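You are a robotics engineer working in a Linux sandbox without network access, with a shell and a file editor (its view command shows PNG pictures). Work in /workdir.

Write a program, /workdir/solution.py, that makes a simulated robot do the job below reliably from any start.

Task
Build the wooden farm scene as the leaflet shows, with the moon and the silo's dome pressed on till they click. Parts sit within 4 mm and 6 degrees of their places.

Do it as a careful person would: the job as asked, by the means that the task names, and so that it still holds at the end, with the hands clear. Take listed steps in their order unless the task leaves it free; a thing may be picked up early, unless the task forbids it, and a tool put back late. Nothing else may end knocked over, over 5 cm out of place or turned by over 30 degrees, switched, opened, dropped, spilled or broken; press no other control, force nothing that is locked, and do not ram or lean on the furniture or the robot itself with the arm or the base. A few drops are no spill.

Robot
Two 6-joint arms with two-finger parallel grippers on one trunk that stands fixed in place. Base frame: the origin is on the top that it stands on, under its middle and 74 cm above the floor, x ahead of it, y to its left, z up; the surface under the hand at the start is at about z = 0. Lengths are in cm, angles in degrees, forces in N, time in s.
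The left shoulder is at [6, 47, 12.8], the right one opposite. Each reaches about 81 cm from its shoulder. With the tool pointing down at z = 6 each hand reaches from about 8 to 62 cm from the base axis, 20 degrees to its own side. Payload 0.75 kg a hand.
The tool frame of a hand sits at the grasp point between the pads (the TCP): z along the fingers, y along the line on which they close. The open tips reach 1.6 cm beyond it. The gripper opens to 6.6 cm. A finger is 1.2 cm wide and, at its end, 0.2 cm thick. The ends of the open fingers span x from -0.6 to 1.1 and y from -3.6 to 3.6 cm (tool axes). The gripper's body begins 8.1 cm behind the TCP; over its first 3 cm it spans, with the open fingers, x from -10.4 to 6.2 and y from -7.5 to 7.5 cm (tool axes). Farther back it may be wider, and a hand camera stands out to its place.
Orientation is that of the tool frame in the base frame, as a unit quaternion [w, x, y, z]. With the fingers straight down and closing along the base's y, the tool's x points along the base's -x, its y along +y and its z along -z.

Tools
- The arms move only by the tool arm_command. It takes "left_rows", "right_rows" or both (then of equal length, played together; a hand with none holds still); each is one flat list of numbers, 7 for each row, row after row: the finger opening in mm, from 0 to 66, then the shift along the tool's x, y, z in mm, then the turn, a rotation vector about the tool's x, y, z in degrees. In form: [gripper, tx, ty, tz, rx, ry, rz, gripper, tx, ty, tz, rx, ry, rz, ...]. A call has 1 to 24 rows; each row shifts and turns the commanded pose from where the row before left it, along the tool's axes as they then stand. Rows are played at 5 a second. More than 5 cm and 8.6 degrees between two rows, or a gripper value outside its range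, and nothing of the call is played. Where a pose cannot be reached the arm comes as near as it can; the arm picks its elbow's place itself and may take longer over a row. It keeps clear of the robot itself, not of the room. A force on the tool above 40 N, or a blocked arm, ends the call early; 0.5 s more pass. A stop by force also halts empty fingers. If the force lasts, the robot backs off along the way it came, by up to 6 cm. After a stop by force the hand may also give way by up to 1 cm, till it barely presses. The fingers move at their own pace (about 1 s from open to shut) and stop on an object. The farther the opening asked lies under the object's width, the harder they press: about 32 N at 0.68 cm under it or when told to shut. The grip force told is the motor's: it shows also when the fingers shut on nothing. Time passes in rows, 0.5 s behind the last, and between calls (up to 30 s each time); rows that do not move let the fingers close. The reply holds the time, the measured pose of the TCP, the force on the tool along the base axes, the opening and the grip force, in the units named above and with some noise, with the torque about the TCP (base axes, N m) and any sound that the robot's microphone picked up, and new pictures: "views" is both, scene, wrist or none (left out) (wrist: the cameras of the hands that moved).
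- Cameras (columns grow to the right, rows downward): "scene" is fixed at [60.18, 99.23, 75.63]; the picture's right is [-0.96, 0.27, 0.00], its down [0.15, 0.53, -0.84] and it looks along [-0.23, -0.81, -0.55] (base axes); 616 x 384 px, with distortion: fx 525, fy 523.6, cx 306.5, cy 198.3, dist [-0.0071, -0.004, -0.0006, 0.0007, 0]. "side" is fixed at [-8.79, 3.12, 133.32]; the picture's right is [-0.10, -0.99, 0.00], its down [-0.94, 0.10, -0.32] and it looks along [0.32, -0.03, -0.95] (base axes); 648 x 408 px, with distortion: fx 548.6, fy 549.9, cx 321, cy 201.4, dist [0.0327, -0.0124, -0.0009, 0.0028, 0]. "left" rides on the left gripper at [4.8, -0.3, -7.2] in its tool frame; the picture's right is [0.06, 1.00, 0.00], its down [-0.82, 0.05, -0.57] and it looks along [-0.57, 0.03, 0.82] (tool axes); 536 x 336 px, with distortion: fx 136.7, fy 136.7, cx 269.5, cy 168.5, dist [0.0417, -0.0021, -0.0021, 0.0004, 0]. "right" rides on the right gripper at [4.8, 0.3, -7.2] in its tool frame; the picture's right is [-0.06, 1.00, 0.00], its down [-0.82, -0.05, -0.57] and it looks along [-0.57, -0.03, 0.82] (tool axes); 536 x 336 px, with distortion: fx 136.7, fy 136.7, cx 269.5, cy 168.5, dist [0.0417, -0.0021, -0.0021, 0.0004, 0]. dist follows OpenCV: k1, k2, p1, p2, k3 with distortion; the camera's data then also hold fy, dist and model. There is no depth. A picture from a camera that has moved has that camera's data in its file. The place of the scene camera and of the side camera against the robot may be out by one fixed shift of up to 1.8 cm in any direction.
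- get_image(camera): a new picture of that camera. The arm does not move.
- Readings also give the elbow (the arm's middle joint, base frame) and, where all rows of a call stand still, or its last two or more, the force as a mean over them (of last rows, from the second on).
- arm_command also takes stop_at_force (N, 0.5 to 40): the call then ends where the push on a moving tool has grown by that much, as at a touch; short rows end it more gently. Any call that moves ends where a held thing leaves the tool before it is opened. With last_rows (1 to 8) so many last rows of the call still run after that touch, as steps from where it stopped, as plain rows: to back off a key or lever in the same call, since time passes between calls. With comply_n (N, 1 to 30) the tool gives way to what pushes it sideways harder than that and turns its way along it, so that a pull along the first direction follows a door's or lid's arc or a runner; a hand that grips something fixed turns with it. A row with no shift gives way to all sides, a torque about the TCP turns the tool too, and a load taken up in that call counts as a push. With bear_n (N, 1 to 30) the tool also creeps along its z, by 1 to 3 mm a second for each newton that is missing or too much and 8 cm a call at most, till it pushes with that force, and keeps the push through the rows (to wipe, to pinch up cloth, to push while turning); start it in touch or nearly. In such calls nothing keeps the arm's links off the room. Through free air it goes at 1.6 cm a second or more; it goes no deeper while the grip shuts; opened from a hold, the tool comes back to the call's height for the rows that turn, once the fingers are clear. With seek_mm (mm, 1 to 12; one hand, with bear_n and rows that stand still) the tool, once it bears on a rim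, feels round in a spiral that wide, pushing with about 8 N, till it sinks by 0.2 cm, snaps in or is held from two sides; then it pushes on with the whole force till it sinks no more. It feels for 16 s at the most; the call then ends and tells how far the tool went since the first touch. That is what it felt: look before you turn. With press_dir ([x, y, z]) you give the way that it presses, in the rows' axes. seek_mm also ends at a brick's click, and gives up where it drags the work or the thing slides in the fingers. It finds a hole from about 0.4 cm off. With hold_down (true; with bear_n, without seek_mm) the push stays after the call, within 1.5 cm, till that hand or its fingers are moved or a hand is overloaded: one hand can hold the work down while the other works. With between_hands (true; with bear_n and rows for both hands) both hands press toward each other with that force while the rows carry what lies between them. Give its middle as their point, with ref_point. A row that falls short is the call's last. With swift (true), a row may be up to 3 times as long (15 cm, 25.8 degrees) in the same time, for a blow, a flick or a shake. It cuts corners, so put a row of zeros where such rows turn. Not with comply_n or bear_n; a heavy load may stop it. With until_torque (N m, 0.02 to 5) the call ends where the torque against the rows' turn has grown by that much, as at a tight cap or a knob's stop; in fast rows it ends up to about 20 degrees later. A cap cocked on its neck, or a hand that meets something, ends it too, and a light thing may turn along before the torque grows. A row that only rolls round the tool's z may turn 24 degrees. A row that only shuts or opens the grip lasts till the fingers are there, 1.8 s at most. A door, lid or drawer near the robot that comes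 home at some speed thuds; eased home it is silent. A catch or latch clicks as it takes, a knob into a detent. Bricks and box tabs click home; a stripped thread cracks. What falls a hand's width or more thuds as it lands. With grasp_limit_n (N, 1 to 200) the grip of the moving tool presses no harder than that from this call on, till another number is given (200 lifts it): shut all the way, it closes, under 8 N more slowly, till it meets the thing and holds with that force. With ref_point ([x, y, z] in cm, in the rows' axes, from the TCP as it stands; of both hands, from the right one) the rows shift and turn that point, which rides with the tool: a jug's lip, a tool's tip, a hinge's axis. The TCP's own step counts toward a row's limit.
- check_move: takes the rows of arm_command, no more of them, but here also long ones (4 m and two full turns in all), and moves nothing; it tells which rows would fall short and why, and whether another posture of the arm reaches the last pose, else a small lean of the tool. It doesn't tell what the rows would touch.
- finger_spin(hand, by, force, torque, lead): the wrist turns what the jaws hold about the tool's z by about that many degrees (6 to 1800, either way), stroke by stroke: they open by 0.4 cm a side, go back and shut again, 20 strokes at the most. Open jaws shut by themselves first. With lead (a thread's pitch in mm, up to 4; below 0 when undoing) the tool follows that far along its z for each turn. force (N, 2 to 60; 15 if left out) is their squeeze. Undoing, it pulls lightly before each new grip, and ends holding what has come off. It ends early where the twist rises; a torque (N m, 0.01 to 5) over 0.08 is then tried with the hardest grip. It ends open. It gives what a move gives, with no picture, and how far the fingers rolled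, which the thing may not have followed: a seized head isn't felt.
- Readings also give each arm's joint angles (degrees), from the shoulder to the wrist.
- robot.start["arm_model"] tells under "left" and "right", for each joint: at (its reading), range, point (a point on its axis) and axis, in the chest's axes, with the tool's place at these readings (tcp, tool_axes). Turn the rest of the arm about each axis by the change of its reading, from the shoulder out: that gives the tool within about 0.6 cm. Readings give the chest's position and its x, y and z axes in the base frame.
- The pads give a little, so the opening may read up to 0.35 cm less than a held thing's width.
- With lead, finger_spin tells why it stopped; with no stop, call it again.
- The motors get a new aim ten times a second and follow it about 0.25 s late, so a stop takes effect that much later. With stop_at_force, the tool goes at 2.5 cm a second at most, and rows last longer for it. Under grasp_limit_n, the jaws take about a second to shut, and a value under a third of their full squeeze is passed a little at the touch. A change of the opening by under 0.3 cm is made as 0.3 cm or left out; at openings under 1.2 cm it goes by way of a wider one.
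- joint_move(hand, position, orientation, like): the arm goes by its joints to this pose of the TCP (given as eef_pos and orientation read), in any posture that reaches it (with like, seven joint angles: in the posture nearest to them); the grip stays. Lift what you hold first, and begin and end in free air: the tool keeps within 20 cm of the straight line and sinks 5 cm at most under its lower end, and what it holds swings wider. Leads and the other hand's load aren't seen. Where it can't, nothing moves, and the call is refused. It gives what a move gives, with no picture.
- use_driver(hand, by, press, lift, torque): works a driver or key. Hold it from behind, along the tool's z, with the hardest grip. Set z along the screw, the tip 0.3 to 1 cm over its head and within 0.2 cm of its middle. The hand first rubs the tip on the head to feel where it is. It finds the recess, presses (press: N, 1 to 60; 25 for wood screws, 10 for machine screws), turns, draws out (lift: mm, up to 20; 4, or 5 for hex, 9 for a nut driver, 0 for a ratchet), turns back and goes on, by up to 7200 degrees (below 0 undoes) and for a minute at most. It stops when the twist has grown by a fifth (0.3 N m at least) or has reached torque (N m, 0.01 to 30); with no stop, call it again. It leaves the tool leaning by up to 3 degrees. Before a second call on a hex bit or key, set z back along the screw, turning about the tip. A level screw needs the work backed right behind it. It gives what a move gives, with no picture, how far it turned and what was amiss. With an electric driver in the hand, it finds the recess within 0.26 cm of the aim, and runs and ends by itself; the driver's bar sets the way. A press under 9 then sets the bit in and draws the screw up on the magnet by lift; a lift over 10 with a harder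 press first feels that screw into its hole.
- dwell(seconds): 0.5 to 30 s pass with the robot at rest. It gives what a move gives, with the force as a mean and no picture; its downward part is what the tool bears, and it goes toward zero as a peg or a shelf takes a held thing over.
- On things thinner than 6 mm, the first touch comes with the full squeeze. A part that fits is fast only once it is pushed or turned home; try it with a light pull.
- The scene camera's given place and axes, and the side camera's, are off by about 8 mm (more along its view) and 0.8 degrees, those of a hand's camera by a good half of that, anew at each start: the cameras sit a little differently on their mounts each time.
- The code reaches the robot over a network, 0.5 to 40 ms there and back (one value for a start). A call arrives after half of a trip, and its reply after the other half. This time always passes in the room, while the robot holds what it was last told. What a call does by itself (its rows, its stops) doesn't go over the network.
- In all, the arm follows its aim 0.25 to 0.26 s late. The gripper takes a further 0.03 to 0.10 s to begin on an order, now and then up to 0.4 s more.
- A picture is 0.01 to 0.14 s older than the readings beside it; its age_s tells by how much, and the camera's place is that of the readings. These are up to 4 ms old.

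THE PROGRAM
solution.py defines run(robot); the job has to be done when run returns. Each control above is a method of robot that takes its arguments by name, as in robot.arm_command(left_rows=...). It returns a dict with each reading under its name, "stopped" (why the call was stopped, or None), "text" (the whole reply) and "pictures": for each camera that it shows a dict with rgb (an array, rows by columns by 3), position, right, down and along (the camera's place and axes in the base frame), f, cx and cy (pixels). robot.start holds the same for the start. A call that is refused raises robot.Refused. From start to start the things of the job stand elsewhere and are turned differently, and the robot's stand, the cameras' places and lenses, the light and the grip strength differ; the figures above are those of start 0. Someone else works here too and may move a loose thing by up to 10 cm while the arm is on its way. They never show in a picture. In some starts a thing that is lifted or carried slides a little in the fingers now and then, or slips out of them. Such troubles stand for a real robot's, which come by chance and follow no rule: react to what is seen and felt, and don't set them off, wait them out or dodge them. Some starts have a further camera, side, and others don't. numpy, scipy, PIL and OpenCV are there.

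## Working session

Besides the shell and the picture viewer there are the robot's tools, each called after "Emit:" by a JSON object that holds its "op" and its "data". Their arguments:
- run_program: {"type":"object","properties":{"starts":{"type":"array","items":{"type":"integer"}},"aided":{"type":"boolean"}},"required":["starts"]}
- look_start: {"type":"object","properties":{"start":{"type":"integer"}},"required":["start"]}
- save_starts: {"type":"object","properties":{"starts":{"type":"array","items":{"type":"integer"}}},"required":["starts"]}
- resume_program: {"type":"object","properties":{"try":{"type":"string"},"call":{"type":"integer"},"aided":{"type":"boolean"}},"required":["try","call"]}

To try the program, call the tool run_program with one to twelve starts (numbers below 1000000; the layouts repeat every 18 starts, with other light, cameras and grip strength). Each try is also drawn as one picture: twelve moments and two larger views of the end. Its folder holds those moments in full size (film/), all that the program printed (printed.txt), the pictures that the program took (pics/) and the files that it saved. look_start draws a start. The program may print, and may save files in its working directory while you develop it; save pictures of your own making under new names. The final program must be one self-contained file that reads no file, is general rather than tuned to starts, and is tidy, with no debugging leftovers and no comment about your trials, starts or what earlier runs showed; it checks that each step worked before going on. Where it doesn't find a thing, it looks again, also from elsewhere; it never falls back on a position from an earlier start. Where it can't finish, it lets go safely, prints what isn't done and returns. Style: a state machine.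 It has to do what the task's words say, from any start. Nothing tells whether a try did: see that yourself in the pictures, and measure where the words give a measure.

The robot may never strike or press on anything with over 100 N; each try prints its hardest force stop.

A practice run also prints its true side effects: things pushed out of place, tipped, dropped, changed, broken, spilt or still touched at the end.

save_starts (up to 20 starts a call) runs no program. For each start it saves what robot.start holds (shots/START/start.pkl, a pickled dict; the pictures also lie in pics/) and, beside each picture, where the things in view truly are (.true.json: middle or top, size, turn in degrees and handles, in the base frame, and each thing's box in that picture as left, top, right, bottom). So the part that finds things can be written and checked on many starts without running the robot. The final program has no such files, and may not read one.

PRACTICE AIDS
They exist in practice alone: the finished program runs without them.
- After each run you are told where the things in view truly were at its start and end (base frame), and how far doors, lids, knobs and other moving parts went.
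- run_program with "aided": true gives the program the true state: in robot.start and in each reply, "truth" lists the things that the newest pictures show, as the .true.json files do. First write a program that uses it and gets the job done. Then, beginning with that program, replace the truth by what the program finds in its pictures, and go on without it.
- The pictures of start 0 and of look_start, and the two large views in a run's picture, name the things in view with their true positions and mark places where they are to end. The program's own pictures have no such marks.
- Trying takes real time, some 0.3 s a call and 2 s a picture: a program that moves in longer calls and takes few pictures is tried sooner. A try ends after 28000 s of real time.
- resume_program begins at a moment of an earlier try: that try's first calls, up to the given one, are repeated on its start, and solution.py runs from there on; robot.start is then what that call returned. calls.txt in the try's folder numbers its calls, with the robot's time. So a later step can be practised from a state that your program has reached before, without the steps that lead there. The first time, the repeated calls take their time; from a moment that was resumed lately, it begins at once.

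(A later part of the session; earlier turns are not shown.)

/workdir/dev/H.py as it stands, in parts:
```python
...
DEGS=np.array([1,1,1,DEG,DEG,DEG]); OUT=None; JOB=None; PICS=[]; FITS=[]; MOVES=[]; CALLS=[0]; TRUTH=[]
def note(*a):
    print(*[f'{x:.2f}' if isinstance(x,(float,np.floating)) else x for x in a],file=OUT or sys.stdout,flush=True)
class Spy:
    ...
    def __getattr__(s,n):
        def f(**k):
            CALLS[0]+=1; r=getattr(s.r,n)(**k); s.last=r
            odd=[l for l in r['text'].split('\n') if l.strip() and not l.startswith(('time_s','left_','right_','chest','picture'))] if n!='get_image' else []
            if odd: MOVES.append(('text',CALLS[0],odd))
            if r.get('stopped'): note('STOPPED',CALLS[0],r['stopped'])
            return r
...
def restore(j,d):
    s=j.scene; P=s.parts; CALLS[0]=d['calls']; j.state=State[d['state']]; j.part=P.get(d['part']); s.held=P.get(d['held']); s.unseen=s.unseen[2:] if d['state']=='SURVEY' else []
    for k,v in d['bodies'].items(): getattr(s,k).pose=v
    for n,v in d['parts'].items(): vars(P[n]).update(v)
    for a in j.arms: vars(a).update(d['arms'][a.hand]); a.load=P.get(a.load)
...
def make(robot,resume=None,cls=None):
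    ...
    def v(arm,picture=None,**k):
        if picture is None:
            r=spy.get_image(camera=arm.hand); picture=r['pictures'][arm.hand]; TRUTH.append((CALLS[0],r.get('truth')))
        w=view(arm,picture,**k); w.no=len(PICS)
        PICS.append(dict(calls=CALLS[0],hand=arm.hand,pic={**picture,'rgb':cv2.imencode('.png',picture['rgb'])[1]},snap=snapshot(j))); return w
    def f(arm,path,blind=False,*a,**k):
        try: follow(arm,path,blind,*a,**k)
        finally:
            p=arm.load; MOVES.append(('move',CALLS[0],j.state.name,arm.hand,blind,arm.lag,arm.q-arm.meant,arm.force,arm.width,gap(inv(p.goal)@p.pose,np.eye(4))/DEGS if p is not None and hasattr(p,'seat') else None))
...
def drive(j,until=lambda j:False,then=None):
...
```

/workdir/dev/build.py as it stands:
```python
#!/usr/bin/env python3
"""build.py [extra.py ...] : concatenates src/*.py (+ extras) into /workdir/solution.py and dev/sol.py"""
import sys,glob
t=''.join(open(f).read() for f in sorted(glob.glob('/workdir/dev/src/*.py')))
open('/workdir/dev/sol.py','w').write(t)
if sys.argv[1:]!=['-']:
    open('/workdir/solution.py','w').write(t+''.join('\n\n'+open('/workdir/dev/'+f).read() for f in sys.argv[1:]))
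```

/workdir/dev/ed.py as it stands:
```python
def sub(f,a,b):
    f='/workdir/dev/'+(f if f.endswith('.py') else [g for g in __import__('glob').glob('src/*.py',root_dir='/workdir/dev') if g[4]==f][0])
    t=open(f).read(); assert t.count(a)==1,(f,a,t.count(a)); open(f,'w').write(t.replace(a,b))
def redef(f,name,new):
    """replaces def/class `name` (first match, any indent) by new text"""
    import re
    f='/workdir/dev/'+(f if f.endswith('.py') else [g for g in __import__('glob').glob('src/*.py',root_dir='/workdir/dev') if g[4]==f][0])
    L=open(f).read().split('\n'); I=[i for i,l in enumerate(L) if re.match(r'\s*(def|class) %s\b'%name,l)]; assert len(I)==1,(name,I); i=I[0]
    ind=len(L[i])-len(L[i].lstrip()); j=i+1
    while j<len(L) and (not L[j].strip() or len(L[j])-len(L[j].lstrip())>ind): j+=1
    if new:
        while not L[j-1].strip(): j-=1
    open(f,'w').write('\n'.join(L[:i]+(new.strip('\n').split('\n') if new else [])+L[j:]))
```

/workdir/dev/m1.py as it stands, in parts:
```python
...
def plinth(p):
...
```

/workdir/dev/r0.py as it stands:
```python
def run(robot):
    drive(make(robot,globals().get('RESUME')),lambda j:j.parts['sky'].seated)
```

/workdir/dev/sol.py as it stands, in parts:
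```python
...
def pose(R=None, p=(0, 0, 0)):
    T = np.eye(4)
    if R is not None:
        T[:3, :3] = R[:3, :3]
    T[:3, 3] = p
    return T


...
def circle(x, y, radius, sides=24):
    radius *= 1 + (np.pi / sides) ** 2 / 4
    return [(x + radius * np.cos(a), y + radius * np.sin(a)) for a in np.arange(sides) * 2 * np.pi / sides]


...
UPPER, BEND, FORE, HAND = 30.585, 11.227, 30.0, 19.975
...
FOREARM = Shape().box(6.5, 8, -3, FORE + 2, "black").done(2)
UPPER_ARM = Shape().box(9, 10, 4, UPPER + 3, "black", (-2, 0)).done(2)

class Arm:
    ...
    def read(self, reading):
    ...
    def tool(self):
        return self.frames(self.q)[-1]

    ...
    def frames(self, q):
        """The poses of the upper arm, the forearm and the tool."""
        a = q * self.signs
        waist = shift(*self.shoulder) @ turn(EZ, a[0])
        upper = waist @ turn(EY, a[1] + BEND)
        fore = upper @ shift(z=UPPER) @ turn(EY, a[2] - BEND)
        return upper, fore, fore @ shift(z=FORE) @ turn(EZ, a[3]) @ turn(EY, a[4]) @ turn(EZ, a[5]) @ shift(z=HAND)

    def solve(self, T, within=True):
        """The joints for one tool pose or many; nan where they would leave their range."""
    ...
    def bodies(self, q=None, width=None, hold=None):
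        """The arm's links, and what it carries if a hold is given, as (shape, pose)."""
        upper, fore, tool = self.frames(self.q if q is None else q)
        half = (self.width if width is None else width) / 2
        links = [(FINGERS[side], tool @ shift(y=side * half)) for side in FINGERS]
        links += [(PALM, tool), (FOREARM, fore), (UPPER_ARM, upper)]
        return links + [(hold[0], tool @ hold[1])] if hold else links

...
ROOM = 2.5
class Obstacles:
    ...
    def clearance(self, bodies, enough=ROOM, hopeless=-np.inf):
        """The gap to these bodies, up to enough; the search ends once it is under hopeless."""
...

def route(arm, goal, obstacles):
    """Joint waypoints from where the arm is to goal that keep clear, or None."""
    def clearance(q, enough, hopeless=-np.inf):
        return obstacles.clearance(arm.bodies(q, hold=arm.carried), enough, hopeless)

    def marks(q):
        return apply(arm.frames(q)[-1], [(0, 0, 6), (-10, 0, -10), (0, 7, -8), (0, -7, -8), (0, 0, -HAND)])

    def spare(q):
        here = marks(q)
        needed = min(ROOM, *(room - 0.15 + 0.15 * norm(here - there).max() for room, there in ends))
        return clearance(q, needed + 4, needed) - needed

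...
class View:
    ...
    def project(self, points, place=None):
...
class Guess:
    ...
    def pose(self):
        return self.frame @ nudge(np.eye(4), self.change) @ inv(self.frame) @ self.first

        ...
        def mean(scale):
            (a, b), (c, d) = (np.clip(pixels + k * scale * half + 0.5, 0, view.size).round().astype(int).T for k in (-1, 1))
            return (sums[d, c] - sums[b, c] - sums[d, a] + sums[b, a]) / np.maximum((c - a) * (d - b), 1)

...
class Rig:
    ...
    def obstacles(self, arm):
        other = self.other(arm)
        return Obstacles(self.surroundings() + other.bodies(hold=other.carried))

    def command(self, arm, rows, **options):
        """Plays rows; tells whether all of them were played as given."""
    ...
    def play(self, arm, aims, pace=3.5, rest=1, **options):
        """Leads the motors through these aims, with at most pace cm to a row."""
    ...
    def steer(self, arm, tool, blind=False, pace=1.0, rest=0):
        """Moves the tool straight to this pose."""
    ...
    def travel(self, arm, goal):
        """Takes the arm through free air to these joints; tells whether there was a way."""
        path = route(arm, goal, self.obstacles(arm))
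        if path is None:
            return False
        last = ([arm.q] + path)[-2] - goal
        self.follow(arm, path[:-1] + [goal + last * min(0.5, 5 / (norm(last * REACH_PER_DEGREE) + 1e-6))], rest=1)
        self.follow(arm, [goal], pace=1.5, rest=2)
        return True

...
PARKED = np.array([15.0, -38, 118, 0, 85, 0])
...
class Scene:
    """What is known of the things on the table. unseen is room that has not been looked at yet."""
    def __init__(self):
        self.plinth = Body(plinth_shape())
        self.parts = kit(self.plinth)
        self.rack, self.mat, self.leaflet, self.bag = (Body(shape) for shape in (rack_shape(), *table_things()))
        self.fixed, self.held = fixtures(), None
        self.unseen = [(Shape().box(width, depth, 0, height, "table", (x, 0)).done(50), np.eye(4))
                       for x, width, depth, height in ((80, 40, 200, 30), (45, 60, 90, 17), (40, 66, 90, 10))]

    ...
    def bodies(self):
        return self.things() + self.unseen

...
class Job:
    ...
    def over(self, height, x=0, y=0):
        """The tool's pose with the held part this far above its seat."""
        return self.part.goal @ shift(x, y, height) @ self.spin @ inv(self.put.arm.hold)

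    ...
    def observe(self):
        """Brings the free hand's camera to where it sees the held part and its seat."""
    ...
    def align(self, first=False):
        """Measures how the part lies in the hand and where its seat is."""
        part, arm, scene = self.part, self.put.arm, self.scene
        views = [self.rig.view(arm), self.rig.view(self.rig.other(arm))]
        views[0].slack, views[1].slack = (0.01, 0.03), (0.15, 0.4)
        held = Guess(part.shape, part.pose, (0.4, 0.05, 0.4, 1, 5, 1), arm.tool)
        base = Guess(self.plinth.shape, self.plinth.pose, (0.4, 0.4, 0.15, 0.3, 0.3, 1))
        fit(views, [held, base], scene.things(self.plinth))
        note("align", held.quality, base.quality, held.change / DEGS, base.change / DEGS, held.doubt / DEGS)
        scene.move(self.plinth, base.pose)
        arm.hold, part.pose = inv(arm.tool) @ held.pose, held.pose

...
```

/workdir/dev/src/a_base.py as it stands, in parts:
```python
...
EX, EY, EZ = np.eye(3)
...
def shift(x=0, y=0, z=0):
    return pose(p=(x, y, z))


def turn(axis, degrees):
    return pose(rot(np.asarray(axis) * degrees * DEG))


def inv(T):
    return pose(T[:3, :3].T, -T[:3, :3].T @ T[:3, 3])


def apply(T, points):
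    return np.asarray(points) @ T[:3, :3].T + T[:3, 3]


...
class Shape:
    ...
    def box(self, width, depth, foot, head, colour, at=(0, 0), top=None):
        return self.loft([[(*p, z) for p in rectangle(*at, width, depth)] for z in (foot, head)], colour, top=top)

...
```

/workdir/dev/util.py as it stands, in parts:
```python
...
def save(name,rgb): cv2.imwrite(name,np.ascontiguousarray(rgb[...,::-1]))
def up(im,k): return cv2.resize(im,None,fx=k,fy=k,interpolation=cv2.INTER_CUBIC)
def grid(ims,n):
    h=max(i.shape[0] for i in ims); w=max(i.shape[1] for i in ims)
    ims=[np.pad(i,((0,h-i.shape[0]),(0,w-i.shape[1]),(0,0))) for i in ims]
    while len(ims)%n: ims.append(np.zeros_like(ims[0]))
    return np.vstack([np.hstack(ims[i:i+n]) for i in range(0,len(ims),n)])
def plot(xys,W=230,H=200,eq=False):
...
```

Emit:
{"op": "run_program", "data": {"starts": [18], "aided": true}}

```text
start 18: the program ran to its end; ended at 33 s after 17 calls; force stops 0; side effects: none; picture: runs/010_start18/film.png
truly, at the start (base frame, cm): farm plinth middle [30.0, -2.0, 2.5], turned -90.0 degrees; night sky panel middle [46.6, 25.0, 8.4], turned -90.0 degrees; wide hill middle [39.5, 25.0, 5.3], turned -90.0 degrees; dark green hill middle [33.0, 31.5, 3.7], turned -90.0 degrees; ploughed hill middle [33.0, 18.5, 3.4], turned -90.0 degrees; picket fence middle [26.5, 31.0, 2.6], turned -90.0 degrees; picket fence middle [26.5, 20.0, 2.6], turned -90.0 degrees; wooden cow middle [20.0, 25.4, 3.0], turned -90.0 degrees; tall fir middle [46.6, -12.7, 5.0], turned 48.0 degrees; short fir middle [42.6, -41.9, 4.0], turned 111.0 degrees; short fir middle [33.8, -35.8, 4.0], turned 10.0 degrees; autumn tree middle [52.7, -31.8, 1.1], turned 115.0 degrees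; wooden barn middle [44.3, -1.8, 2.8], turned -126.0 degrees; barn roof middle [28.0, -22.0, 2.1], turned -90.0 degrees; wooden house middle [41.1, -24.8, 3.0], turned -169.0 degrees; house roof middle [22.0, -30.6, 2.1], turned -144.0 degrees
truly, at the end (base frame, cm): farm plinth middle [30.0, -2.0, 2.5], turned -90.0 degrees; night sky panel middle [46.6, 25.0, 8.4], turned -90.0 degrees; wide hill middle [39.5, 25.0, 5.3], turned -90.0 degrees; dark green hill middle [33.0, 31.5, 3.7], turned -90.0 degrees; ploughed hill middle [33.0, 18.5, 3.4], turned -90.0 degrees; picket fence middle [26.5, 31.0, 2.6], turned -90.0 degrees; picket fence middle [26.5, 20.0, 2.6], turned -90.0 degrees; wooden cow middle [20.0, 25.4, 3.0], turned -90.0 degrees; tall fir middle [46.6, -12.7, 5.0], turned 48.0 degrees; short fir middle [42.6, -41.9, 4.0], turned 111.0 degrees; short fir middle [33.8, -35.8, 4.0], turned 10.0 degrees; autumn tree middle [52.7, -31.8, 1.1], turned 115.0 degrees; wooden barn middle [44.3, -1.8, 2.8], turned -126.0 degrees; barn roof middle [28.0, -22.0, 2.1], turned -90.0 degrees; wooden house middle [41.1, -24.8, 3.0], turned -169.0 degrees; house roof middle [22.0, -30.6, 2.1], turned -144.0 degrees
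```

```bash
cd /workdir/runs; cat $(ls -d 0*|tail -1)/notes.txt
```

```text
== CALIBRATE None call 2 cpu 1
 line 1513, in drive
    note(f'== {j.state.name} {j.part and j.part.name} call {CALLS[0]} cpu {time.process_time():.0f}'); j.step()
                                                                                                       ~~~~~~^^
  File "solution.py", line 1265, in step
    self.state = getattr(self, self.state.name.lower())()
                 ~~~~~~~~~~~~~~~~~~~~~~~~~~~~~~~~~~~~~~^^
  File "solution.py", line 1288, in calibrate
    self.sight(arm, [(0, 15, 31, 0), (70, 35, 34, 80), (-70, 35, 34, -80), (0, 45, 38, 20)])
    ~~~~~~~~~~^^^^^^^^^^^^^^^^^^^^^^^^^^^^^^^^^^^^^^^^^^^^^^^^^^^^^^^^^^^^^^^^^^^^^^^^^^^^^^
  File "solution.py", line 1268, in sight
    self.rig.park(self.rig.other(arm))
    ~~~~~~~~~~~~~^^^^^^^^^^^^^^^^^^^^^
  File "solution.py", line 1071, in park
    raise Setback(f"the {arm.hand} arm has no way out")
<run_path>.Setback: the right arm has no way out
```

```bash
cd /workdir/dev; cat > ana.py <<'E'
"""offline analysis of harness logs"""
from util import *
exec(open('/workdir/dev/sol.py').read()+open('/workdir/dev/H.py').read())
class Dummy:
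    def __init__(s,st): s.start=st
    def joint_move(s,**k): pass
class Log:
    def __init__(s,pat=''):
        s.dir=sorted(glob.glob(f'/workdir/runs/{pat}*'))[-1]; vars(s).update(pickle.load(open(s.dir+'/log.pkl','rb'))); s.j=None
    def job(s,snap):
        s.j=s.j or Job(Dummy(s.snaps[0]['start'])); restore(s.j,snap); return s.j
    def rgb(s,k): return cv2.imdecode(s.pics[k]['pic']['rgb'],1)
    def view(s,k):
        p=s.pics[k]; j=s.job(p['snap']); v=j.rig.view(j.rig.arms[p['hand']],{**p['pic'],'rgb':s.rgb(k)}); v.no=k%len(s.pics); return v
    def show(s,f,which=0,k=4,pad=10,dots=True):
        ims=[]
        for m,(no,U,_) in enumerate(f['edges'][which]):
            im=up(s.rgb(no),k).copy()
            for g in f['edges'] if dots else ():
                for a,ok in zip(*g[m][1:]): cv2.circle(im,tuple(np.round((a+.5)*k-.5).astype(int)),1,(0,255,255) if ok else (255,0,255),-1)
            if len(U): lo=np.maximum(U.min(0)-pad,0).astype(int)*k; hi=(U.max(0)+pad).astype(int)*k; ims.append(im[lo[1]:hi[1],lo[0]:hi[0]][::-1,::-1])
        return ims
    def trace(s,a=0,b=1e9):
        for m in s.moves:
            if a<=m[1]<=b:
                if m[0]=='move': print(m[1],m[2][:3],m[3][0],'b' if m[4] else ' ',*[f'{x:5.2f}' for x in m[5]],'|',*[f'{x:3.0f}' for x in m[7]],'|',*([f'{x:5.2f}' for x in m[9][:3]]+[f'{x:4.1f}' for x in m[9][3:]] if m[9] is not None else []))
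def thumbs(ims,n,S=150):
    return grid([cv2.resize(i,None,fx=S/max(i.shape),fy=S/max(i.shape),interpolation=cv2.INTER_AREA) for i in ims],n)
E
cat > x.py <<'E'
from ana import *
L=Log(); L.trace(); print([m for m in L.moves if m[0]=='text'][2:4]); j=L.job(L.pics[-1]['snap']); a=j.arms[1]; j.scene.unseen=Scene().unseen
print(a.q,a.tool[:3,3],a.frames(PARKED)[-1][:3,3],j.plinth.pose[:3,3]); ob=j.rig.obstacles(a); print(ob.clearance(a.bodies(),9),ob.clearance(a.bodies(PARKED),9))
E
python3 x.py
```

```text
3 CAL l    0.21  0.04  0.14 |   4  -2   4 |
4 CAL l   -0.12  0.02  0.22 |   5  -2   4 |
5 CAL r    0.02 -0.04  0.59 |   6   9   5 |
6 CAL r   -0.11  0.14  0.00 |   5   8   4 |
8 CAL r    0.13 -0.00  0.17 |  -9  -6  -5 |
9 CAL r    0.00 -0.03  0.07 |  -9  -5  -5 |
12 CAL r   -0.01  0.07 -0.32 |   1  10   5 |
13 CAL r    0.07  0.02  0.03 |   0   9   3 |
15 CAL r    0.00  0.01 -0.09 |   3   8   5 |
16 CAL r    0.03 -0.07 -0.06 |   3   7   4 |
[('text', 5, ["right joints allow a turn about the tool's z of: [160.0, -180.0]"]), ('text', 6, ["right joints allow a turn about the tool's z of: [170.0, -170.0]"])]
[ 61.13 -25.42 111.58   3.    61.27  19.04] [ 21.22 -17.5   27.65] [ 26.22 -41.58  26.02] [29.1  -0.99  3.2 ]
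3.084088365340385 1.7568250932586515
```

```bash
cd /workdir/dev; python3 - <<'E'
from ed import *
sub('c','box(9, 10, 4, UPPER + 3','box(9, 10, 9, UPPER + 3')
sub('c','def route(arm, goal, obstacles):','def route(arm, goal, obstacles, margin):')
sub('c','to goal that keep clear, or None','to goal that keep this margin, or None')
sub('c','needed = min(ROOM, *','needed = min(margin, *')
sub('e','''        path = route(arm, goal, self.obstacles(arm))
''','''        if np.isnan(goal).any():
            return False
        obstacles = self.obstacles(arm)
        path = route(arm, goal, obstacles, ROOM) or route(arm, goal, obstacles, 0.6 * ROOM)
''')
sub('g','(40, 66, 90, 10)','(40, 66, 80, 10)')
sub('H.py',"'chest','picture'))","'chest','picture','left joints','right joints'))")
E
python3 build.py H.py r0.py; echo 'cat $(ls -d /workdir/runs/${1}*|tail -1)/notes.txt' > n; chmod +x n
```

```text
(no output)
```

Emit:
{"op": "run_program", "data": {"starts": [18], "aided": true}}

```text
start 18: the program ran to its end; ended at 199 s after 128 calls; force stops 0; side effects: none; picture: runs/011_start18/film.png
truly, at the start (base frame, cm): farm plinth middle [30.0, -2.0, 2.5], turned -90.0 degrees; night sky panel middle [46.6, 25.0, 8.4], turned -90.0 degrees; wide hill middle [39.5, 25.0, 5.3], turned -90.0 degrees; dark green hill middle [33.0, 31.5, 3.7], turned -90.0 degrees; ploughed hill middle [33.0, 18.5, 3.4], turned -90.0 degrees; picket fence middle [26.5, 31.0, 2.6], turned -90.0 degrees; picket fence middle [26.5, 20.0, 2.6], turned -90.0 degrees; wooden cow middle [20.0, 25.4, 3.0], turned -90.0 degrees; tall fir middle [46.6, -12.7, 5.0], turned 48.0 degrees; short fir middle [42.6, -41.9, 4.0], turned 111.0 degrees; short fir middle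 [33.8, -35.8, 4.0], turned 10.0 degrees; autumn tree middle [52.7, -31.8, 1.1], turned 115.0 degrees; wooden barn middle [44.3, -1.8, 2.8], turned -126.0 degrees; barn roof middle [28.0, -22.0, 2.1], turned -90.0 degrees; wooden house middle [41.1, -24.8, 3.0], turned -169.0 degrees; house roof middle [22.0, -30.6, 2.1], turned -144.0 degrees
truly, at the end (base frame, cm): farm plinth middle [30.0, -2.0, 2.5], turned -90.0 degrees; night sky panel middle [37.5, -2.0, 9.7], turned -90.0 degrees; wide hill middle [39.5, 25.0, 5.3], turned -90.0 degrees; dark green hill middle [33.0, 31.5, 3.7], turned -90.0 degrees; ploughed hill middle [33.0, 18.5, 3.4], turned -90.0 degrees; picket fence middle [26.5, 31.0, 2.6], turned -90.0 degrees; picket fence middle [26.5, 20.0, 2.6], turned -90.0 degrees; wooden cow middle [20.0, 25.3, 3.0], turned -90.0 degrees; tall fir middle [46.6, -12.7, 5.0], turned 48.0 degrees; short fir middle [42.6, -41.9, 4.0], turned 111.0 degrees; short fir middle [33.8, -35.8, 4.0], turned 10.0 degrees; autumn tree middle [52.7, -31.8, 1.1], turned 115.0 degrees; wooden barn middle [44.3, -1.8, 2.8], turned -126.0 degrees; barn roof middle [28.0, -22.0, 2.1], turned -90.0 degrees; wooden house middle [41.1, -24.8, 3.0], turned -169.0 degrees; house roof middle [22.0, -30.6, 2.1], turned -144.0 degrees
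```

```bash
/workdir/dev/n
```

```text
== CALIBRATE None call 2 cpu 1
== SURVEY None call 57 cpu 8
dome 0.86
autumn tree 0.76
barn 0.78
barn roof 0.87
tall fir 0.79
left fir 0.89
right fir 0.87
house roof 0.68
silo 0.72
house 0.82
moon 0.63
== CHOOSE None call 80 cpu 16
== LOCATE sky call 80 cpu 16
located 0.56 [-0.54  0.04 -0.1  -0.    0.    0.01]
== PLAN sky call 86 cpu 17
plan left 0.97 24.08 2.80 2.80
== PICK sky call 86 cpu 17
again 0.55 [-0.03  0.02  0.01  0.   -0.    0.  ]
grip 0.53 24.10 [ 0.02  0.03  0.16  0.   -0.   -0.  ]
== CARRY sky call 102 cpu 17
== INSERT sky call 106 cpu 17
align 0.61 0.93 [-0.03 -0.03 -0.07 -0.43 -0.16  0.34] [ 0.05  0.05  0.01  0.05  0.06 -0.1 ] [0.04 0.02 0.03 0.09 0.13 0.15]
probe 0 0 -0.08
== RELEASE sky call 121 cpu 18
```

```bash
cd /workdir/dev; cat > x.py <<'E'
from ana import *
L=Log(); L.trace(89); print([m for m in L.moves if m[0]=='text'][2:8]); save('/tmp/a.png',thumbs([i for f in L.fits[-3:] for i in L.show(f,k=3)[:2]],3,380))
E
python3 x.py
```

```text
89 PIC l    0.00  0.04  0.04 |   0  -1  -5 |
92 PIC l   -0.16 -0.06 -0.23 |   1  -0   6 |
93 PIC l    0.01 -0.13  0.00 |   0  -0   5 |
94 PIC l    0.01  0.04 -0.03 |   3  -0   4 |
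95 PIC l    0.01  0.02  0.04 |   1  -0   5 |
96 PIC l   -0.04  0.03  0.00 |   1   0   3 |
99 PIC l b  0.06  0.01  0.38 |   2   0  -7 | -27.21  8.98 -1.47 -0.4  0.3  0.4
100 PIC l b  0.05 -0.00  0.48 |   3  -1  -7 | -27.24  8.93 -1.06 -0.6  0.4  0.4
101 PIC l b  0.02  0.05  0.48 |   1  -1  -6 | -27.18  9.01 -0.27 -0.5  0.3  0.1
102 PIC l b  0.01  0.01  0.43 |   3  -1  -7 | -27.19  8.99  1.68 -0.6  0.3  0.3
103 CAR l    0.33  0.02  0.03 |  -8  11  -5 | -1.76  0.78  6.88 -1.6 -2.0  6.7
104 CAR l   -0.09  0.01  0.01 | -11  14  -7 | -0.05  0.11  4.19  0.1  0.2 -0.0
105 CAR l   -0.13  0.08  0.14 |  14 -17   4 |  0.06  0.18  3.06  0.2  0.1 -0.1
106 CAR l    0.04  0.02 -0.01 |  14 -16   3 |  0.01 -0.08  2.51 -0.2  0.0  0.0
108 INS r   -0.05  0.12  0.22 |  -0  -9   2 |
109 INS r   -0.08  0.01  0.19 |   0  -8   3 |
112 INS l    0.15  0.11 -0.16 |   1  -2   4 |  0.17 -0.07  2.26  0.3 -0.3  0.0
113 INS l    0.02 -0.02 -0.15 |   1  -0   4 |  0.03  0.00  1.95  0.1 -0.2 -0.1
114 INS l    0.03 -0.06  0.13 |   1  -2   4 | -0.04 -0.07  1.42 -0.2 -0.1 -0.3
115 INS l   -0.01 -0.10  0.12 | -10  12  -3 | -0.19 -0.10  1.23 -0.4  0.4  0.3
116 INS l b -0.04 -0.06 -0.17 |  -5   8   2 | -0.12 -0.02  1.22 -0.3  0.2  0.3
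117 INS l b -0.09 -0.01 -0.12 |   0  -2   4 | -0.07  0.06  0.87 -0.1  0.2  0.4
118 INS l b -0.11 -0.01 -0.12 |   1  -2   3 | -0.07  0.08  0.57 -0.1  0.2  0.3
119 INS l b -0.13 -0.02 -0.09 |   1  -1   3 | -0.08  0.10  0.24 -0.1  0.2  0.3
120 INS l b -0.11  0.01 -0.09 |   0  -2   3 | -0.05  0.07 -0.06 -0.1  0.2  0.2
121 INS l b -0.29 -0.01 -0.37 |   6  -7  11 | -0.01  0.26 -0.08 -0.1 -0.0  0.4
122 REL l b -0.02 -0.01 -0.00 | -11  12  -4 | -0.08  0.21 -0.08 -0.4  0.2  0.5
125 REL l   -0.01  0.07  0.22 |   1  -3  -5 |
126 REL l    0.01 -0.04 -0.15 |   4  -4  -4 |
127 REL l    0.13 -0.01  0.06 |   1  -3  -6 |
128 REL l   -0.11 -0.07 -0.22 |  -0   0  -5 |
[]
```

View /tmp/a.png

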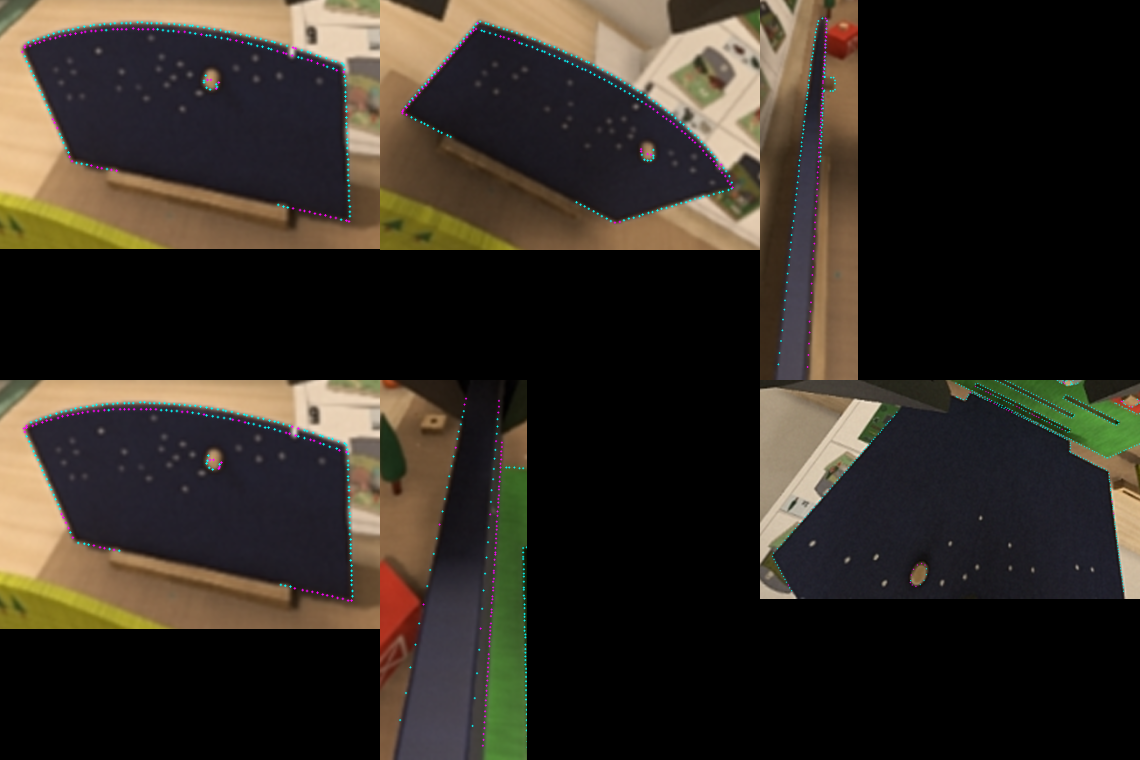

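```bash
cd /workdir/dev; cat > res.py <<'E'
"""res.py RUN STATE PART [n] : writes R.py (RESUME string) for the n-th (default last) snapshot of that state, prints the call number"""
import sys,glob,pickle,base64
d=sorted(glob.glob(f'/workdir/runs/{sys.argv[1]}*'))[-1]; S=pickle.load(open(d+'/log.pkl','rb'))['snaps']
s=[s for s in S if s['state']==sys.argv[2] and str(s['part'])==sys.argv[3]][int(sys.argv[4]) if sys.argv[4:] else -1]
open('/workdir/dev/R.py','w').write('RESUME=%r\n'%base64.b64encode(pickle.dumps(s)).decode()); print(d.split('/')[-1],s['calls'])
E
cat > cap.py <<'E'
def capture(j,offs):
    part,rig,arm=j.part,j.rig,j.put.arm
    j.observe(); j.align()
    for x,y in offs:
        for h in (0.9,0.6,0.35,0.15): rig.steer(arm,j.over(part.depth+h,x,y))
        at=lambda:(inv(part.goal)@part.pose)[:3,3]-[0,0,part.depth]
        P=[at()]
        for h in (-0.05,-0.25,-0.45,-0.65): rig.steer(arm,j.over(part.depth+h,x,y),blind=True); P.append(at())
        note(x,y,*P)
        rig.steer(arm,j.over(part.depth+.3,x,y),blind=True); rig.steer(arm,j.over(part.depth+1.3,x,y))
    j.align()
E
cat > r0.py <<'E'
def run(robot):
    S=(.1,-.1,.16,-.16,.24,-.24,.34,-.34)
    drive(make(robot,globals().get('RESUME')),lambda j:j.state.name=='INSERT',lambda j:capture(j,[(0,s) for s in S]+[(s,0) for s in S]))
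E
python3 res.py 011 LOCATE sky; python3 build.py H.py R.py cap.py r0.py
```

```text
011_start18 80
```

Emit:
{"op": "resume_program", "data": {"try": "011_start18", "call": 80}}

```text
start 18: the program ran to its end; ended at 304 s after 193 calls; force stops 0; side effects: farm sky is still touched; picture: runs/012_start18/film.png
truly, at the start (base frame, cm): farm plinth middle [30.0, -2.0, 2.5], turned -90.0 degrees; night sky panel middle [46.6, 25.0, 8.4], turned -90.0 degrees; wide hill middle [39.5, 25.0, 5.3], turned -90.0 degrees; dark green hill middle [33.0, 31.5, 3.7], turned -90.0 degrees; ploughed hill middle [33.0, 18.5, 3.4], turned -90.0 degrees; picket fence middle [26.5, 31.0, 2.6], turned -90.0 degrees; picket fence middle [26.5, 20.0, 2.6], turned -90.0 degrees; wooden cow middle [20.0, 25.4, 3.0], turned -90.0 degrees; tall fir middle [46.6, -12.7, 5.0], turned 48.0 degrees; short fir middle [42.6, -41.9, 4.0], turned 111.0 degrees; short fir middle [33.8, -35.8, 4.0], turned 10.0 degrees; autumn tree middle [52.7, -31.8, 1.1], turned 115.0 degrees; wooden barn middle [44.3, -1.8, 2.8], turned -126.0 degrees; barn roof middle [28.0, -22.0, 2.1], turned -90.0 degrees; wooden house middle [41.1, -24.8, 3.0], turned -169.0 degrees; house roof middle [22.0, -30.6, 2.1], turned -144.0 degrees
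truly, at the end (base frame, cm): farm plinth middle [30.0, -2.0, 2.5], turned -90.0 degrees; night sky panel middle [37.5, -1.8, 12.4], turned -90.0 degrees; wide hill middle [39.5, 25.0, 5.3], turned -90.0 degrees; dark green hill middle [33.0, 31.5, 3.7], turned -90.0 degrees; ploughed hill middle [33.0, 18.5, 3.4], turned -90.0 degrees; picket fence middle [26.5, 31.0, 2.6], turned -90.0 degrees; picket fence middle [26.5, 20.0, 2.6], turned -90.0 degrees; wooden cow middle [20.0, 25.3, 3.0], turned -90.0 degrees; tall fir middle [46.6, -12.7, 5.0], turned 48.0 degrees; short fir middle [42.6, -41.9, 4.0], turned 111.0 degrees; short fir middle [33.8, -35.8, 4.0], turned 10.0 degrees; autumn tree middle [52.7, -31.8, 1.0], turned 116.0 degrees; wooden barn middle [44.3, -1.8, 2.8], turned -126.0 degrees; barn roof middle [28.0, -22.0, 2.1], turned -90.0 degrees; wooden house middle [41.1, -24.8, 3.0], turned -169.0 degrees; house roof middle [22.0, -30.6, 2.1], turned -144.0 degrees
```

```bash
/workdir/dev/n | tail -20; ls /workdir/runs | tail -2
```

```text
grip 0.53 24.10 [ 0.08 -0.05  0.1  -0.    0.   -0.  ]
== CARRY sky call 102 cpu 1
align 0.59 0.94 [-0.07 -0.02 -0.11 -0.45 -0.13  0.25] [ 0.02  0.02  0.04  0.03  0.01 -0.07] [0.04 0.02 0.03 0.09 0.14 0.15]
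0 0.10 [-0.05  0.05  0.21] [-0.02  0.11  0.12] [ 0.01  0.13 -0.  ] [ 0.02  0.15 -0.11] [ 0.03  0.22 -0.13]
0 -0.10 [ 0.05 -0.08  0.16] [ 0.03 -0.11  0.16] [ 0.11 -0.09  0.05] [ 0.1  -0.04  0.07] [ 0.19 -0.01  0.05]
0 0.16 [-0.05  0.15  0.19] [0.04 0.15 0.04] [ 0.11  0.15 -0.04] [ 0.16  0.14 -0.07] [ 0.18  0.16 -0.08]
0 -0.16 [ 0.11 -0.15  0.21] [ 0.11 -0.09  0.03] [ 0.13 -0.11  0.01] [ 0.13  0.03 -0.  ] [ 0.21  0.23 -0.01]
0 0.24 [-0.11  0.21  0.24] [-0.13  0.16  0.06] [ 0.03  0.22 -0.07] [ 0.06  0.23 -0.12] [ 0.05  0.21 -0.45]
0 -0.24 [-0.05  0.05  0.23] [0.01 0.08 0.06] [0.08 0.15 0.03] [-0.03  0.08 -0.27] [-0.01  0.07 -0.62]
0 0.34 [-0.    0.34  0.07] [0.05 0.38 0.07] [0.07 0.41 0.08] [0.2  0.46 0.03] [0.24 0.4  0.05]
0 -0.34 [ 0.01 -0.31  0.09] [ 0.01 -0.31  0.08] [ 0.06 -0.25  0.06] [ 0.13 -0.23  0.04] [ 0.14 -0.22  0.03]
0.10 0 [ 0.17 -0.05  0.23] [0.06 0.05 0.2 ] [0.11 0.09 0.15] [ 0.07  0.08 -0.17] [ 0.07  0.12 -0.46]
-0.10 0 [-0.09  0.04  0.16] [-0.08  0.04 -0.03] [ 0.01  0.07 -0.11] [-0.02  0.01 -0.35] [-0.02  0.01 -0.38]
0.16 0 [ 0.12 -0.05 -0.01] [ 0.2  -0.02 -0.02] [ 0.2   0.02 -0.05] [ 0.26  0.09 -0.07] [ 0.26  0.08 -0.09]
-0.16 0 [-0.2   0.1   0.09] [-0.24  0.07  0.04] [-0.17  0.07 -0.18] [-0.18  0.14 -0.37] [-0.18  0.12 -0.54]
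0.24 0 [ 0.2  -0.    0.11] [0.15 0.   0.02] [ 0.17  0.07 -0.06] [ 0.25  0.1  -0.12] [ 0.26  0.08 -0.16]
-0.24 0 [-0.35  0.06 -0.12] [-0.33  0.07 -0.12] [-0.34  0.1  -0.45] [-0.33  0.07 -0.72] [-0.33  0.07 -0.72]
0.34 0 [ 0.28 -0.03  0.19] [0.27 0.03 0.08] [ 0.25  0.07 -0.12] [ 0.27  0.1  -0.15] [ 0.34  0.13 -0.17]
-0.34 0 [-0.38  0.05  0.15] [-0.35  0.06  0.11] [-0.35  0.07 -0.08] [-0.37  0.07 -0.3 ] [-0.41  0.05 -0.54]
align 0.63 0.94 [ 0.03 -0.01  0.01 -0.16 -1.69  0.11] [-0.02  0.03  0.05  0.09  0.12 -0.04] [0.04 0.02 0.03 0.06 0.13 0.14]
011_start18
012_start18
```

```bash
cd /workdir/dev; cat > x.py <<'E'
from ana import *
L=Log(); ims=[]
for f in L.fits[-2:]:
    no=f['edges'][0][1][0]; v=L.view(no)
    for x in (6,-6):
        u=v.project(apply(f['poses'][0],(x,0,0))).astype(int); ims.append(up(L.rgb(no)[u[1]-22:u[1]+22,u[0]-22:u[0]+22],6)[::-1,::-1])
save('/tmp/a.png',(255*(grid(ims,4)/255)**.6).astype('u1'))
E
python3 x.py
```

```text
(no output)
```

View /tmp/a.png

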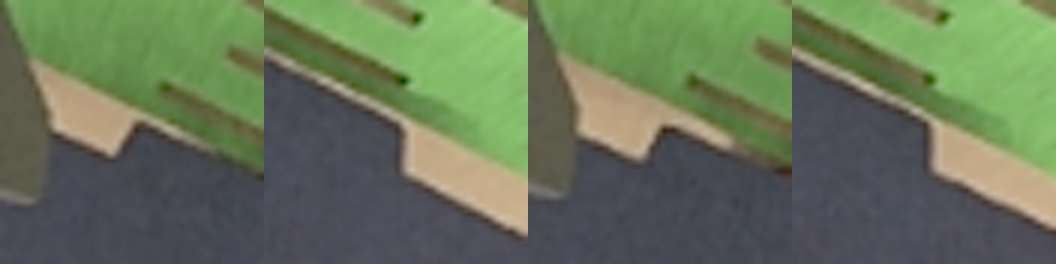

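```bash
cd /workdir/dev; cat >> cap.py <<'E'
def compare(j,trials):
    part,rig,arm=j.part,j.rig,j.put.arm
    j.observe()
    for how,x,y in trials:
        j.align()
        for h in (0.9,0.6,0.35,0.2): rig.steer(arm,j.over(part.depth+h,x,y))
        at=lambda:(inv(part.goal)@part.pose)[:3,3]-[0,0,part.depth]
        P=[at()]
        if how=='seek':
            rig.command(arm,[[0]*7]*10,bear_n=6,seek_mm=4,press_dir=[float(v) for v in -arm.tool[2,:3]]); P.append(at()); note([m[2] for m in MOVES if m[0]=='text'][-1])
        else:
            rig.steer(arm,j.over(part.depth-how,x,y),blind=True); P.append(at())
            for r in (.12,.25,.4):
                lead=arm.aim-arm.meant
                aims=[arm.solve(j.over(part.depth-how,x+r*np.cos(a),y+r*np.sin(a)))+lead for a in np.arange(12)*np.pi/6]
                rig.play(arm,aims+[arm.aim],rest=0); P.append(at())
            rig.steer(arm,j.over(part.depth-.6,x,y),blind=True); P.append(at())
        note('>>',how,x,y,*P)
        rig.steer(arm,shift(z=.3-at()[2])@arm.tool,blind=True); rig.steer(arm,j.over(part.depth+1.3))
    j.align()
E
cat > r0.py <<'E'
def run(robot):
    O=[(0,.27),(0,-.15),(.25,.07),(-.2,-.15)]
    drive(make(robot,globals().get('RESUME')),lambda j:j.state.name=='INSERT',lambda j:compare(j,[(h,*o) for h in (.15,.3,'seek') for o in O]))
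E
python3 - <<'E'
from ed import *
sub('h',', base.change / DEGS, held.doubt / DEGS)',', (base.change / DEGS)[[0, 1, 2, 5]])')
E
python3 build.py H.py R.py cap.py r0.py
```

```text
(no output)
```

Emit:
{"op": "resume_program", "data": {"try": "011_start18", "call": 80}}

```text
start 18: the program ran to its end; ended at 369 s after 170 calls; force stops 0; side effects: farm sky is still touched; picture: runs/013_start18/film.png
truly, at the start (base frame, cm): farm plinth middle [30.0, -2.0, 2.5], turned -90.0 degrees; night sky panel middle [46.6, 25.0, 8.4], turned -90.0 degrees; wide hill middle [39.5, 25.0, 5.3], turned -90.0 degrees; dark green hill middle [33.0, 31.5, 3.7], turned -90.0 degrees; ploughed hill middle [33.0, 18.5, 3.4], turned -90.0 degrees; picket fence middle [26.5, 31.0, 2.6], turned -90.0 degrees; picket fence middle [26.5, 20.0, 2.6], turned -90.0 degrees; wooden cow middle [20.0, 25.4, 3.0], turned -90.0 degrees; tall fir middle [46.6, -12.7, 5.0], turned 48.0 degrees; short fir middle [42.6, -41.9, 4.0], turned 111.0 degrees; short fir middle [33.8, -35.8, 4.0], turned 10.0 degrees; autumn tree middle [52.7, -31.8, 1.1], turned 115.0 degrees; wooden barn middle [44.3, -1.8, 2.8], turned -126.0 degrees; barn roof middle [28.0, -22.0, 2.1], turned -90.0 degrees; wooden house middle [41.1, -24.8, 3.0], turned -169.0 degrees; house roof middle [22.0, -30.6, 2.1], turned -144.0 degrees
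truly, at the end (base frame, cm): farm plinth middle [30.2, -2.0, 2.5], turned -91.0 degrees; night sky panel middle [37.5, -1.9, 12.6], turned -92.0 degrees; wide hill middle [39.5, 25.0, 5.3], turned -90.0 degrees; dark green hill middle [33.0, 31.5, 3.7], turned -90.0 degrees; ploughed hill middle [33.0, 18.5, 3.4], turned -90.0 degrees; picket fence middle [26.5, 31.0, 2.6], turned -90.0 degrees; picket fence middle [26.5, 20.0, 2.6], turned -90.0 degrees; wooden cow middle [20.0, 25.3, 3.0], turned -90.0 degrees; tall fir middle [46.6, -12.7, 5.0], turned 48.0 degrees; short fir middle [42.6, -41.9, 4.0], turned 111.0 degrees; short fir middle [33.8, -35.8, 4.0], turned 10.0 degrees; autumn tree middle [52.7, -31.8, 1.0], turned 116.0 degrees; wooden barn middle [44.3, -1.8, 2.8], turned -126.0 degrees; barn roof middle [28.0, -22.0, 2.1], turned -90.0 degrees; wooden house middle [41.1, -24.8, 3.0], turned -169.0 degrees; house roof middle [22.0, -30.6, 2.1], turned -144.0 degrees
```

```bash
/workdir/dev/n | tail -n +9 | tr -s ' '
```

```text
align 0.48 0.95 [-0.06 -0.03 -0.06 -0.51 0.02 0.29] [ 0.03 0.05 0.04 -0.03]
>> 0.15 0 0.27 [0.28 0.11 0.07] [ 0.27 0.12 -0.03] [ 0.25 0.09 -0.05] [0.19 0.07 0.15] [0.44 0.11 0.77] [0.39 0.23 0.58]
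align 0.50 0.96 [0.02 0.01 0.01 0.06 0.18 0.07] [-0.1 0.07 0.01 0.15]
>> 0.15 0 -0.15 [-0.08 -0.08 0.26] [ 0. -0.04 -0.01] [ 0. 0.09 -0.02] [-0.2 -0.07 -0.76] [-0.18 -0.07 -0.74] [-0.13 0.01 -0.91]
align 0.48 0.95 [-0.03 -0.03 -0.02 -0.57 -1.36 0.36] [ 0.08 -0.11 0.04 -0.08]
>> 0.15 0.25 0.07 [0.27 0.16 0.28] [ 0.26 0.13 -0.05] [ 0.16 0.06 -0.05] [ 0.34 -0.21 0.42] [ 0.41 -0.19 0.76] [ 0.55 -0.03 0.69]
align 0.51 0.95 [ 0.03 0.01 -0. 0.42 0.02 -0.18] [ 0.03 0.06 -0.07 -0.07]
>> 0.15 -0.20 -0.15 [-0.21 -0.1 0.32] [-0.29 -0.11 0.05] [-0.32 -0.08 0.04] [-0.29 -0.11 0.31] [-0.13 -0.17 0.76] [-0. 0. 0.75]
align 0.50 0.95 [ 0. -0. -0.01 0.18 -0.05 -0.03] [-0.03 0. 0.05 -0. ]
>> 0.30 0 0.27 [-0.01 0.38 0.03] [0.02 0.37 0. ] [-0.01 0.3 0. ] [0.11 0.08 0.41] [0.22 0.12 0.74] [0.23 0.16 0.74]
align 0.49 0.95 [-0.01 -0. -0.01 -0.09 0.07 0.11] [-0.02 -0.01 -0.01 -0.07]
>> 0.30 0 -0.15 [-0.14 -0.19 0.21] [-0.01 -0.09 0.04] [ 0. -0.1 0.03] [ 0.01 -0.25 0.19] [ 0.11 -0.18 0.7 ] [ 0.14 -0.12 0.58]
align 0.47 0.95 [ 0. -0. 0. -0.04 0.21 0.01] [ 0.08 -0.03 -0. 0.17]
>> 0.30 0.25 0.07 [0.3 0.02 0.08] [0.3 0.01 0. ] [ 0.28 0.02 -0.01] [ 0.35 -0.25 0.23] [ 0.45 -0.23 0.42] [ 0.54 -0.17 0.43]
align 0.48 0.96 [ 0. -0. -0.01 -0.12 -0.05 0.03] [0.04 0.06 0.02 0.07]
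>> 0.30 -0.20 -0.15 [-0.22 -0.1 0.34] [-0.11 -0.14 -0.02] [-0.16 -0.24 -0.02] [-0.04 -0.44 0.29] [ 0.04 -0.55 0.53] [ 0.13 -0.45 0.57]
align 0.52 0.96 [-0.02 0.01 0. 0.1 0.19 -0.15] [-0.05 -0.01 -0.02 0.02]
['the left tool went since the first touch: [1.23, 0.36, -0.16]']
>> seek 0 0.27 [-0.14 0.26 0.26] [ 0.29 1.9 -0.17]
align 0.61 0.95 [-0.01 -0. -0.12 -0.76 -0.4 -0.21] [-0.13 -0.02 -0.03 -0.23]
STOPPED 228 stopped in row 10 (left hand): it sank and bears again, or is held from two sides; the commanded pose is now the measured one
['the left tool went since the first touch: [0.44, -0.28, -1.26]', 'stopped in row 10 (left hand): it sank and bears again, or is held from two sides; the commanded pose is now the measured one']
>> seek 0 -0.15 [-0.1 0.03 0.08] [ 0.59 0.78 -1.25]
align 0.55 0.96 [-0.03 0.01 -0.08 1.57 2.2 0.15] [ 0.08 -0.01 0.03 -0.01]
['the left tool went since the first touch: [0.96, 0.29, -0.59]']
>> seek 0.25 0.07 [ 0.26 -0.02 0.31] [ 0.35 1.16 -0.68]
align 0.48 0.96 [ 0.03 0.02 -0.21 -0.05 -4.48 -0.15] [ 0.22 0.07 -0.02 -1.21]
STOPPED 246 stopped in row 10 (left hand): it sank and bears again, or is held from two sides; the commanded pose is now the measured one
['the left tool went since the first touch: [0.34, -0.17, -1.32]', 'stopped in row 10 (left hand): it sank and bears again, or is held from two sides; the commanded pose is now the measured one']
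>> seek -0.20 -0.15 [-0.07 -0.16 0.24] [ 0.66 0.34 -1.33]
align 0.53 0.96 [-0.07 -0.01 0.02 0.09 2.54 -0.12] [ 0.03 -0.07 0. 0.1 ]
```

```bash
cd /workdir/dev; cat > x.py <<'E'
from ana import *
L=Log('012'); M=[m for m in L.moves if m[0]=='move' and m[2]=='INSERT' and m[3]=='left']
E=np.array([m[6] for m in M])[:160].reshape(16,10,6); G=np.array([m[5] for m in M])[:160].reshape(16,10,3)
for k in range(10): print(k,E[:,k].mean(0),E[:,k].std(0),G[:,k].mean(0),G[:,k].std(0))
print(L.job(L.pics[-1]['snap']).arms[0].q)
E
python3 x.py
```

```text
0 [ 0.08  0.23 -0.49 -0.15  0.32  0.26] [0.16 0.25 0.36 0.16 0.23 0.18] [-0.    0.06 -0.02] [0.12 0.08 0.07]
1 [ 0.01  0.13 -0.24  0.05  0.11  0.07] [0.1  0.13 0.33 0.21 0.27 0.23] [-0.    0.05 -0.01] [0.09 0.06 0.09]
2 [-0.01 -0.02  0.04  0.13 -0.06 -0.11] [0.09 0.15 0.33 0.17 0.3  0.23] [ 0.02  0.02 -0.01] [0.08 0.06 0.15]
3 [-0.02 -0.15  0.29  0.02 -0.21 -0.19] [0.09 0.12 0.26 0.19 0.26 0.13] [ 0.   -0.04  0.01] [0.06 0.04 0.1 ]
4 [-0.01 -0.16  0.09 -0.04 -0.06 -0.11] [0.09 0.14 0.27 0.16 0.28 0.14] [-0.01 -0.03 -0.11] [0.06 0.05 0.07]
5 [-0.03 -0.16 -0.06 -0.01 -0.   -0.08] [0.11 0.16 0.28 0.23 0.24 0.22] [-0.03 -0.01 -0.2 ] [0.07 0.05 0.13]
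6 [-0.03 -0.19 -0.15 -0.02  0.05 -0.04] [0.1  0.19 0.34 0.23 0.29 0.24] [-0.04 -0.01 -0.28] [0.06 0.05 0.19]
7 [-0.04 -0.32 -0.09  0.   -0.01 -0.03] [0.1  0.31 0.34 0.23 0.28 0.25] [-0.04 -0.02 -0.38] [0.09 0.05 0.25]
8 [-0.04 -0.34  0.77 -0.01 -0.48 -0.25] [0.11 0.24 0.49 0.18 0.4  0.27] [ 0.02 -0.11  0.09] [0.08 0.06 0.25]
9 [-0.03 -0.02 -0.08 -0.12  0.08  0.04] [0.1  0.18 0.34 0.16 0.28 0.2 ] [-0.05 -0.05 -0.06] [0.1  0.07 0.2 ]
[ 51.96  32.73  53.33  15.16  75.49 -39.86]
```

```bash
cd /workdir/dev; cat > r0.py <<'E'
def test(j):
    rig=j.rig; a=j.arms[0]; T=shift(34,5,24)@turn(EX,-24)@turn(EY,180); rig.travel(a,a.solve(T)); D=[]
    def rec(): D.append((a.aim,a.motors,a.told[:3,3],np.array(rig.robot.last['left_joint angles']),a.force,np.array(rig.robot.last['left_ft_torque']),rig.robot.last['time_s']))
    for d in (0,.1,.1,.1,-.3,.6):
        rig.play(a,[a.aim+d*np.array([1,0,0,2,2,2])],rest=0); rec()
        for k in range(24 if d==0 else 9): rig.play(a,[],rest=1); rec()
    pickle.dump(D,open('d.pkl','wb'))
def run(robot):
    drive(make(robot,globals().get('RESUME')),lambda j:True,test)
E
python3 build.py H.py R.py r0.py; cat > x.py <<'E'
from ana import *
D=pickle.load(open(Log().dir+'/d.pkl','rb')); A,M,P,J,F,Q,t=(np.array(c) for c in zip(*D)); J=J[:,[0,1,3,4,5,6]]
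ims=[plot([(t,M[:,j]-A[0,j]),(t,A[:,j]-A[0,j]),(t,J[:,j]-A[0,j])],330,150) for j in range(6)]+[plot([(t,P[:,j]-P[0,j])],330,150) for j in range(3)]
save('/tmp/a.png',grid(ims,3))
E
```

```text
(no output)
```

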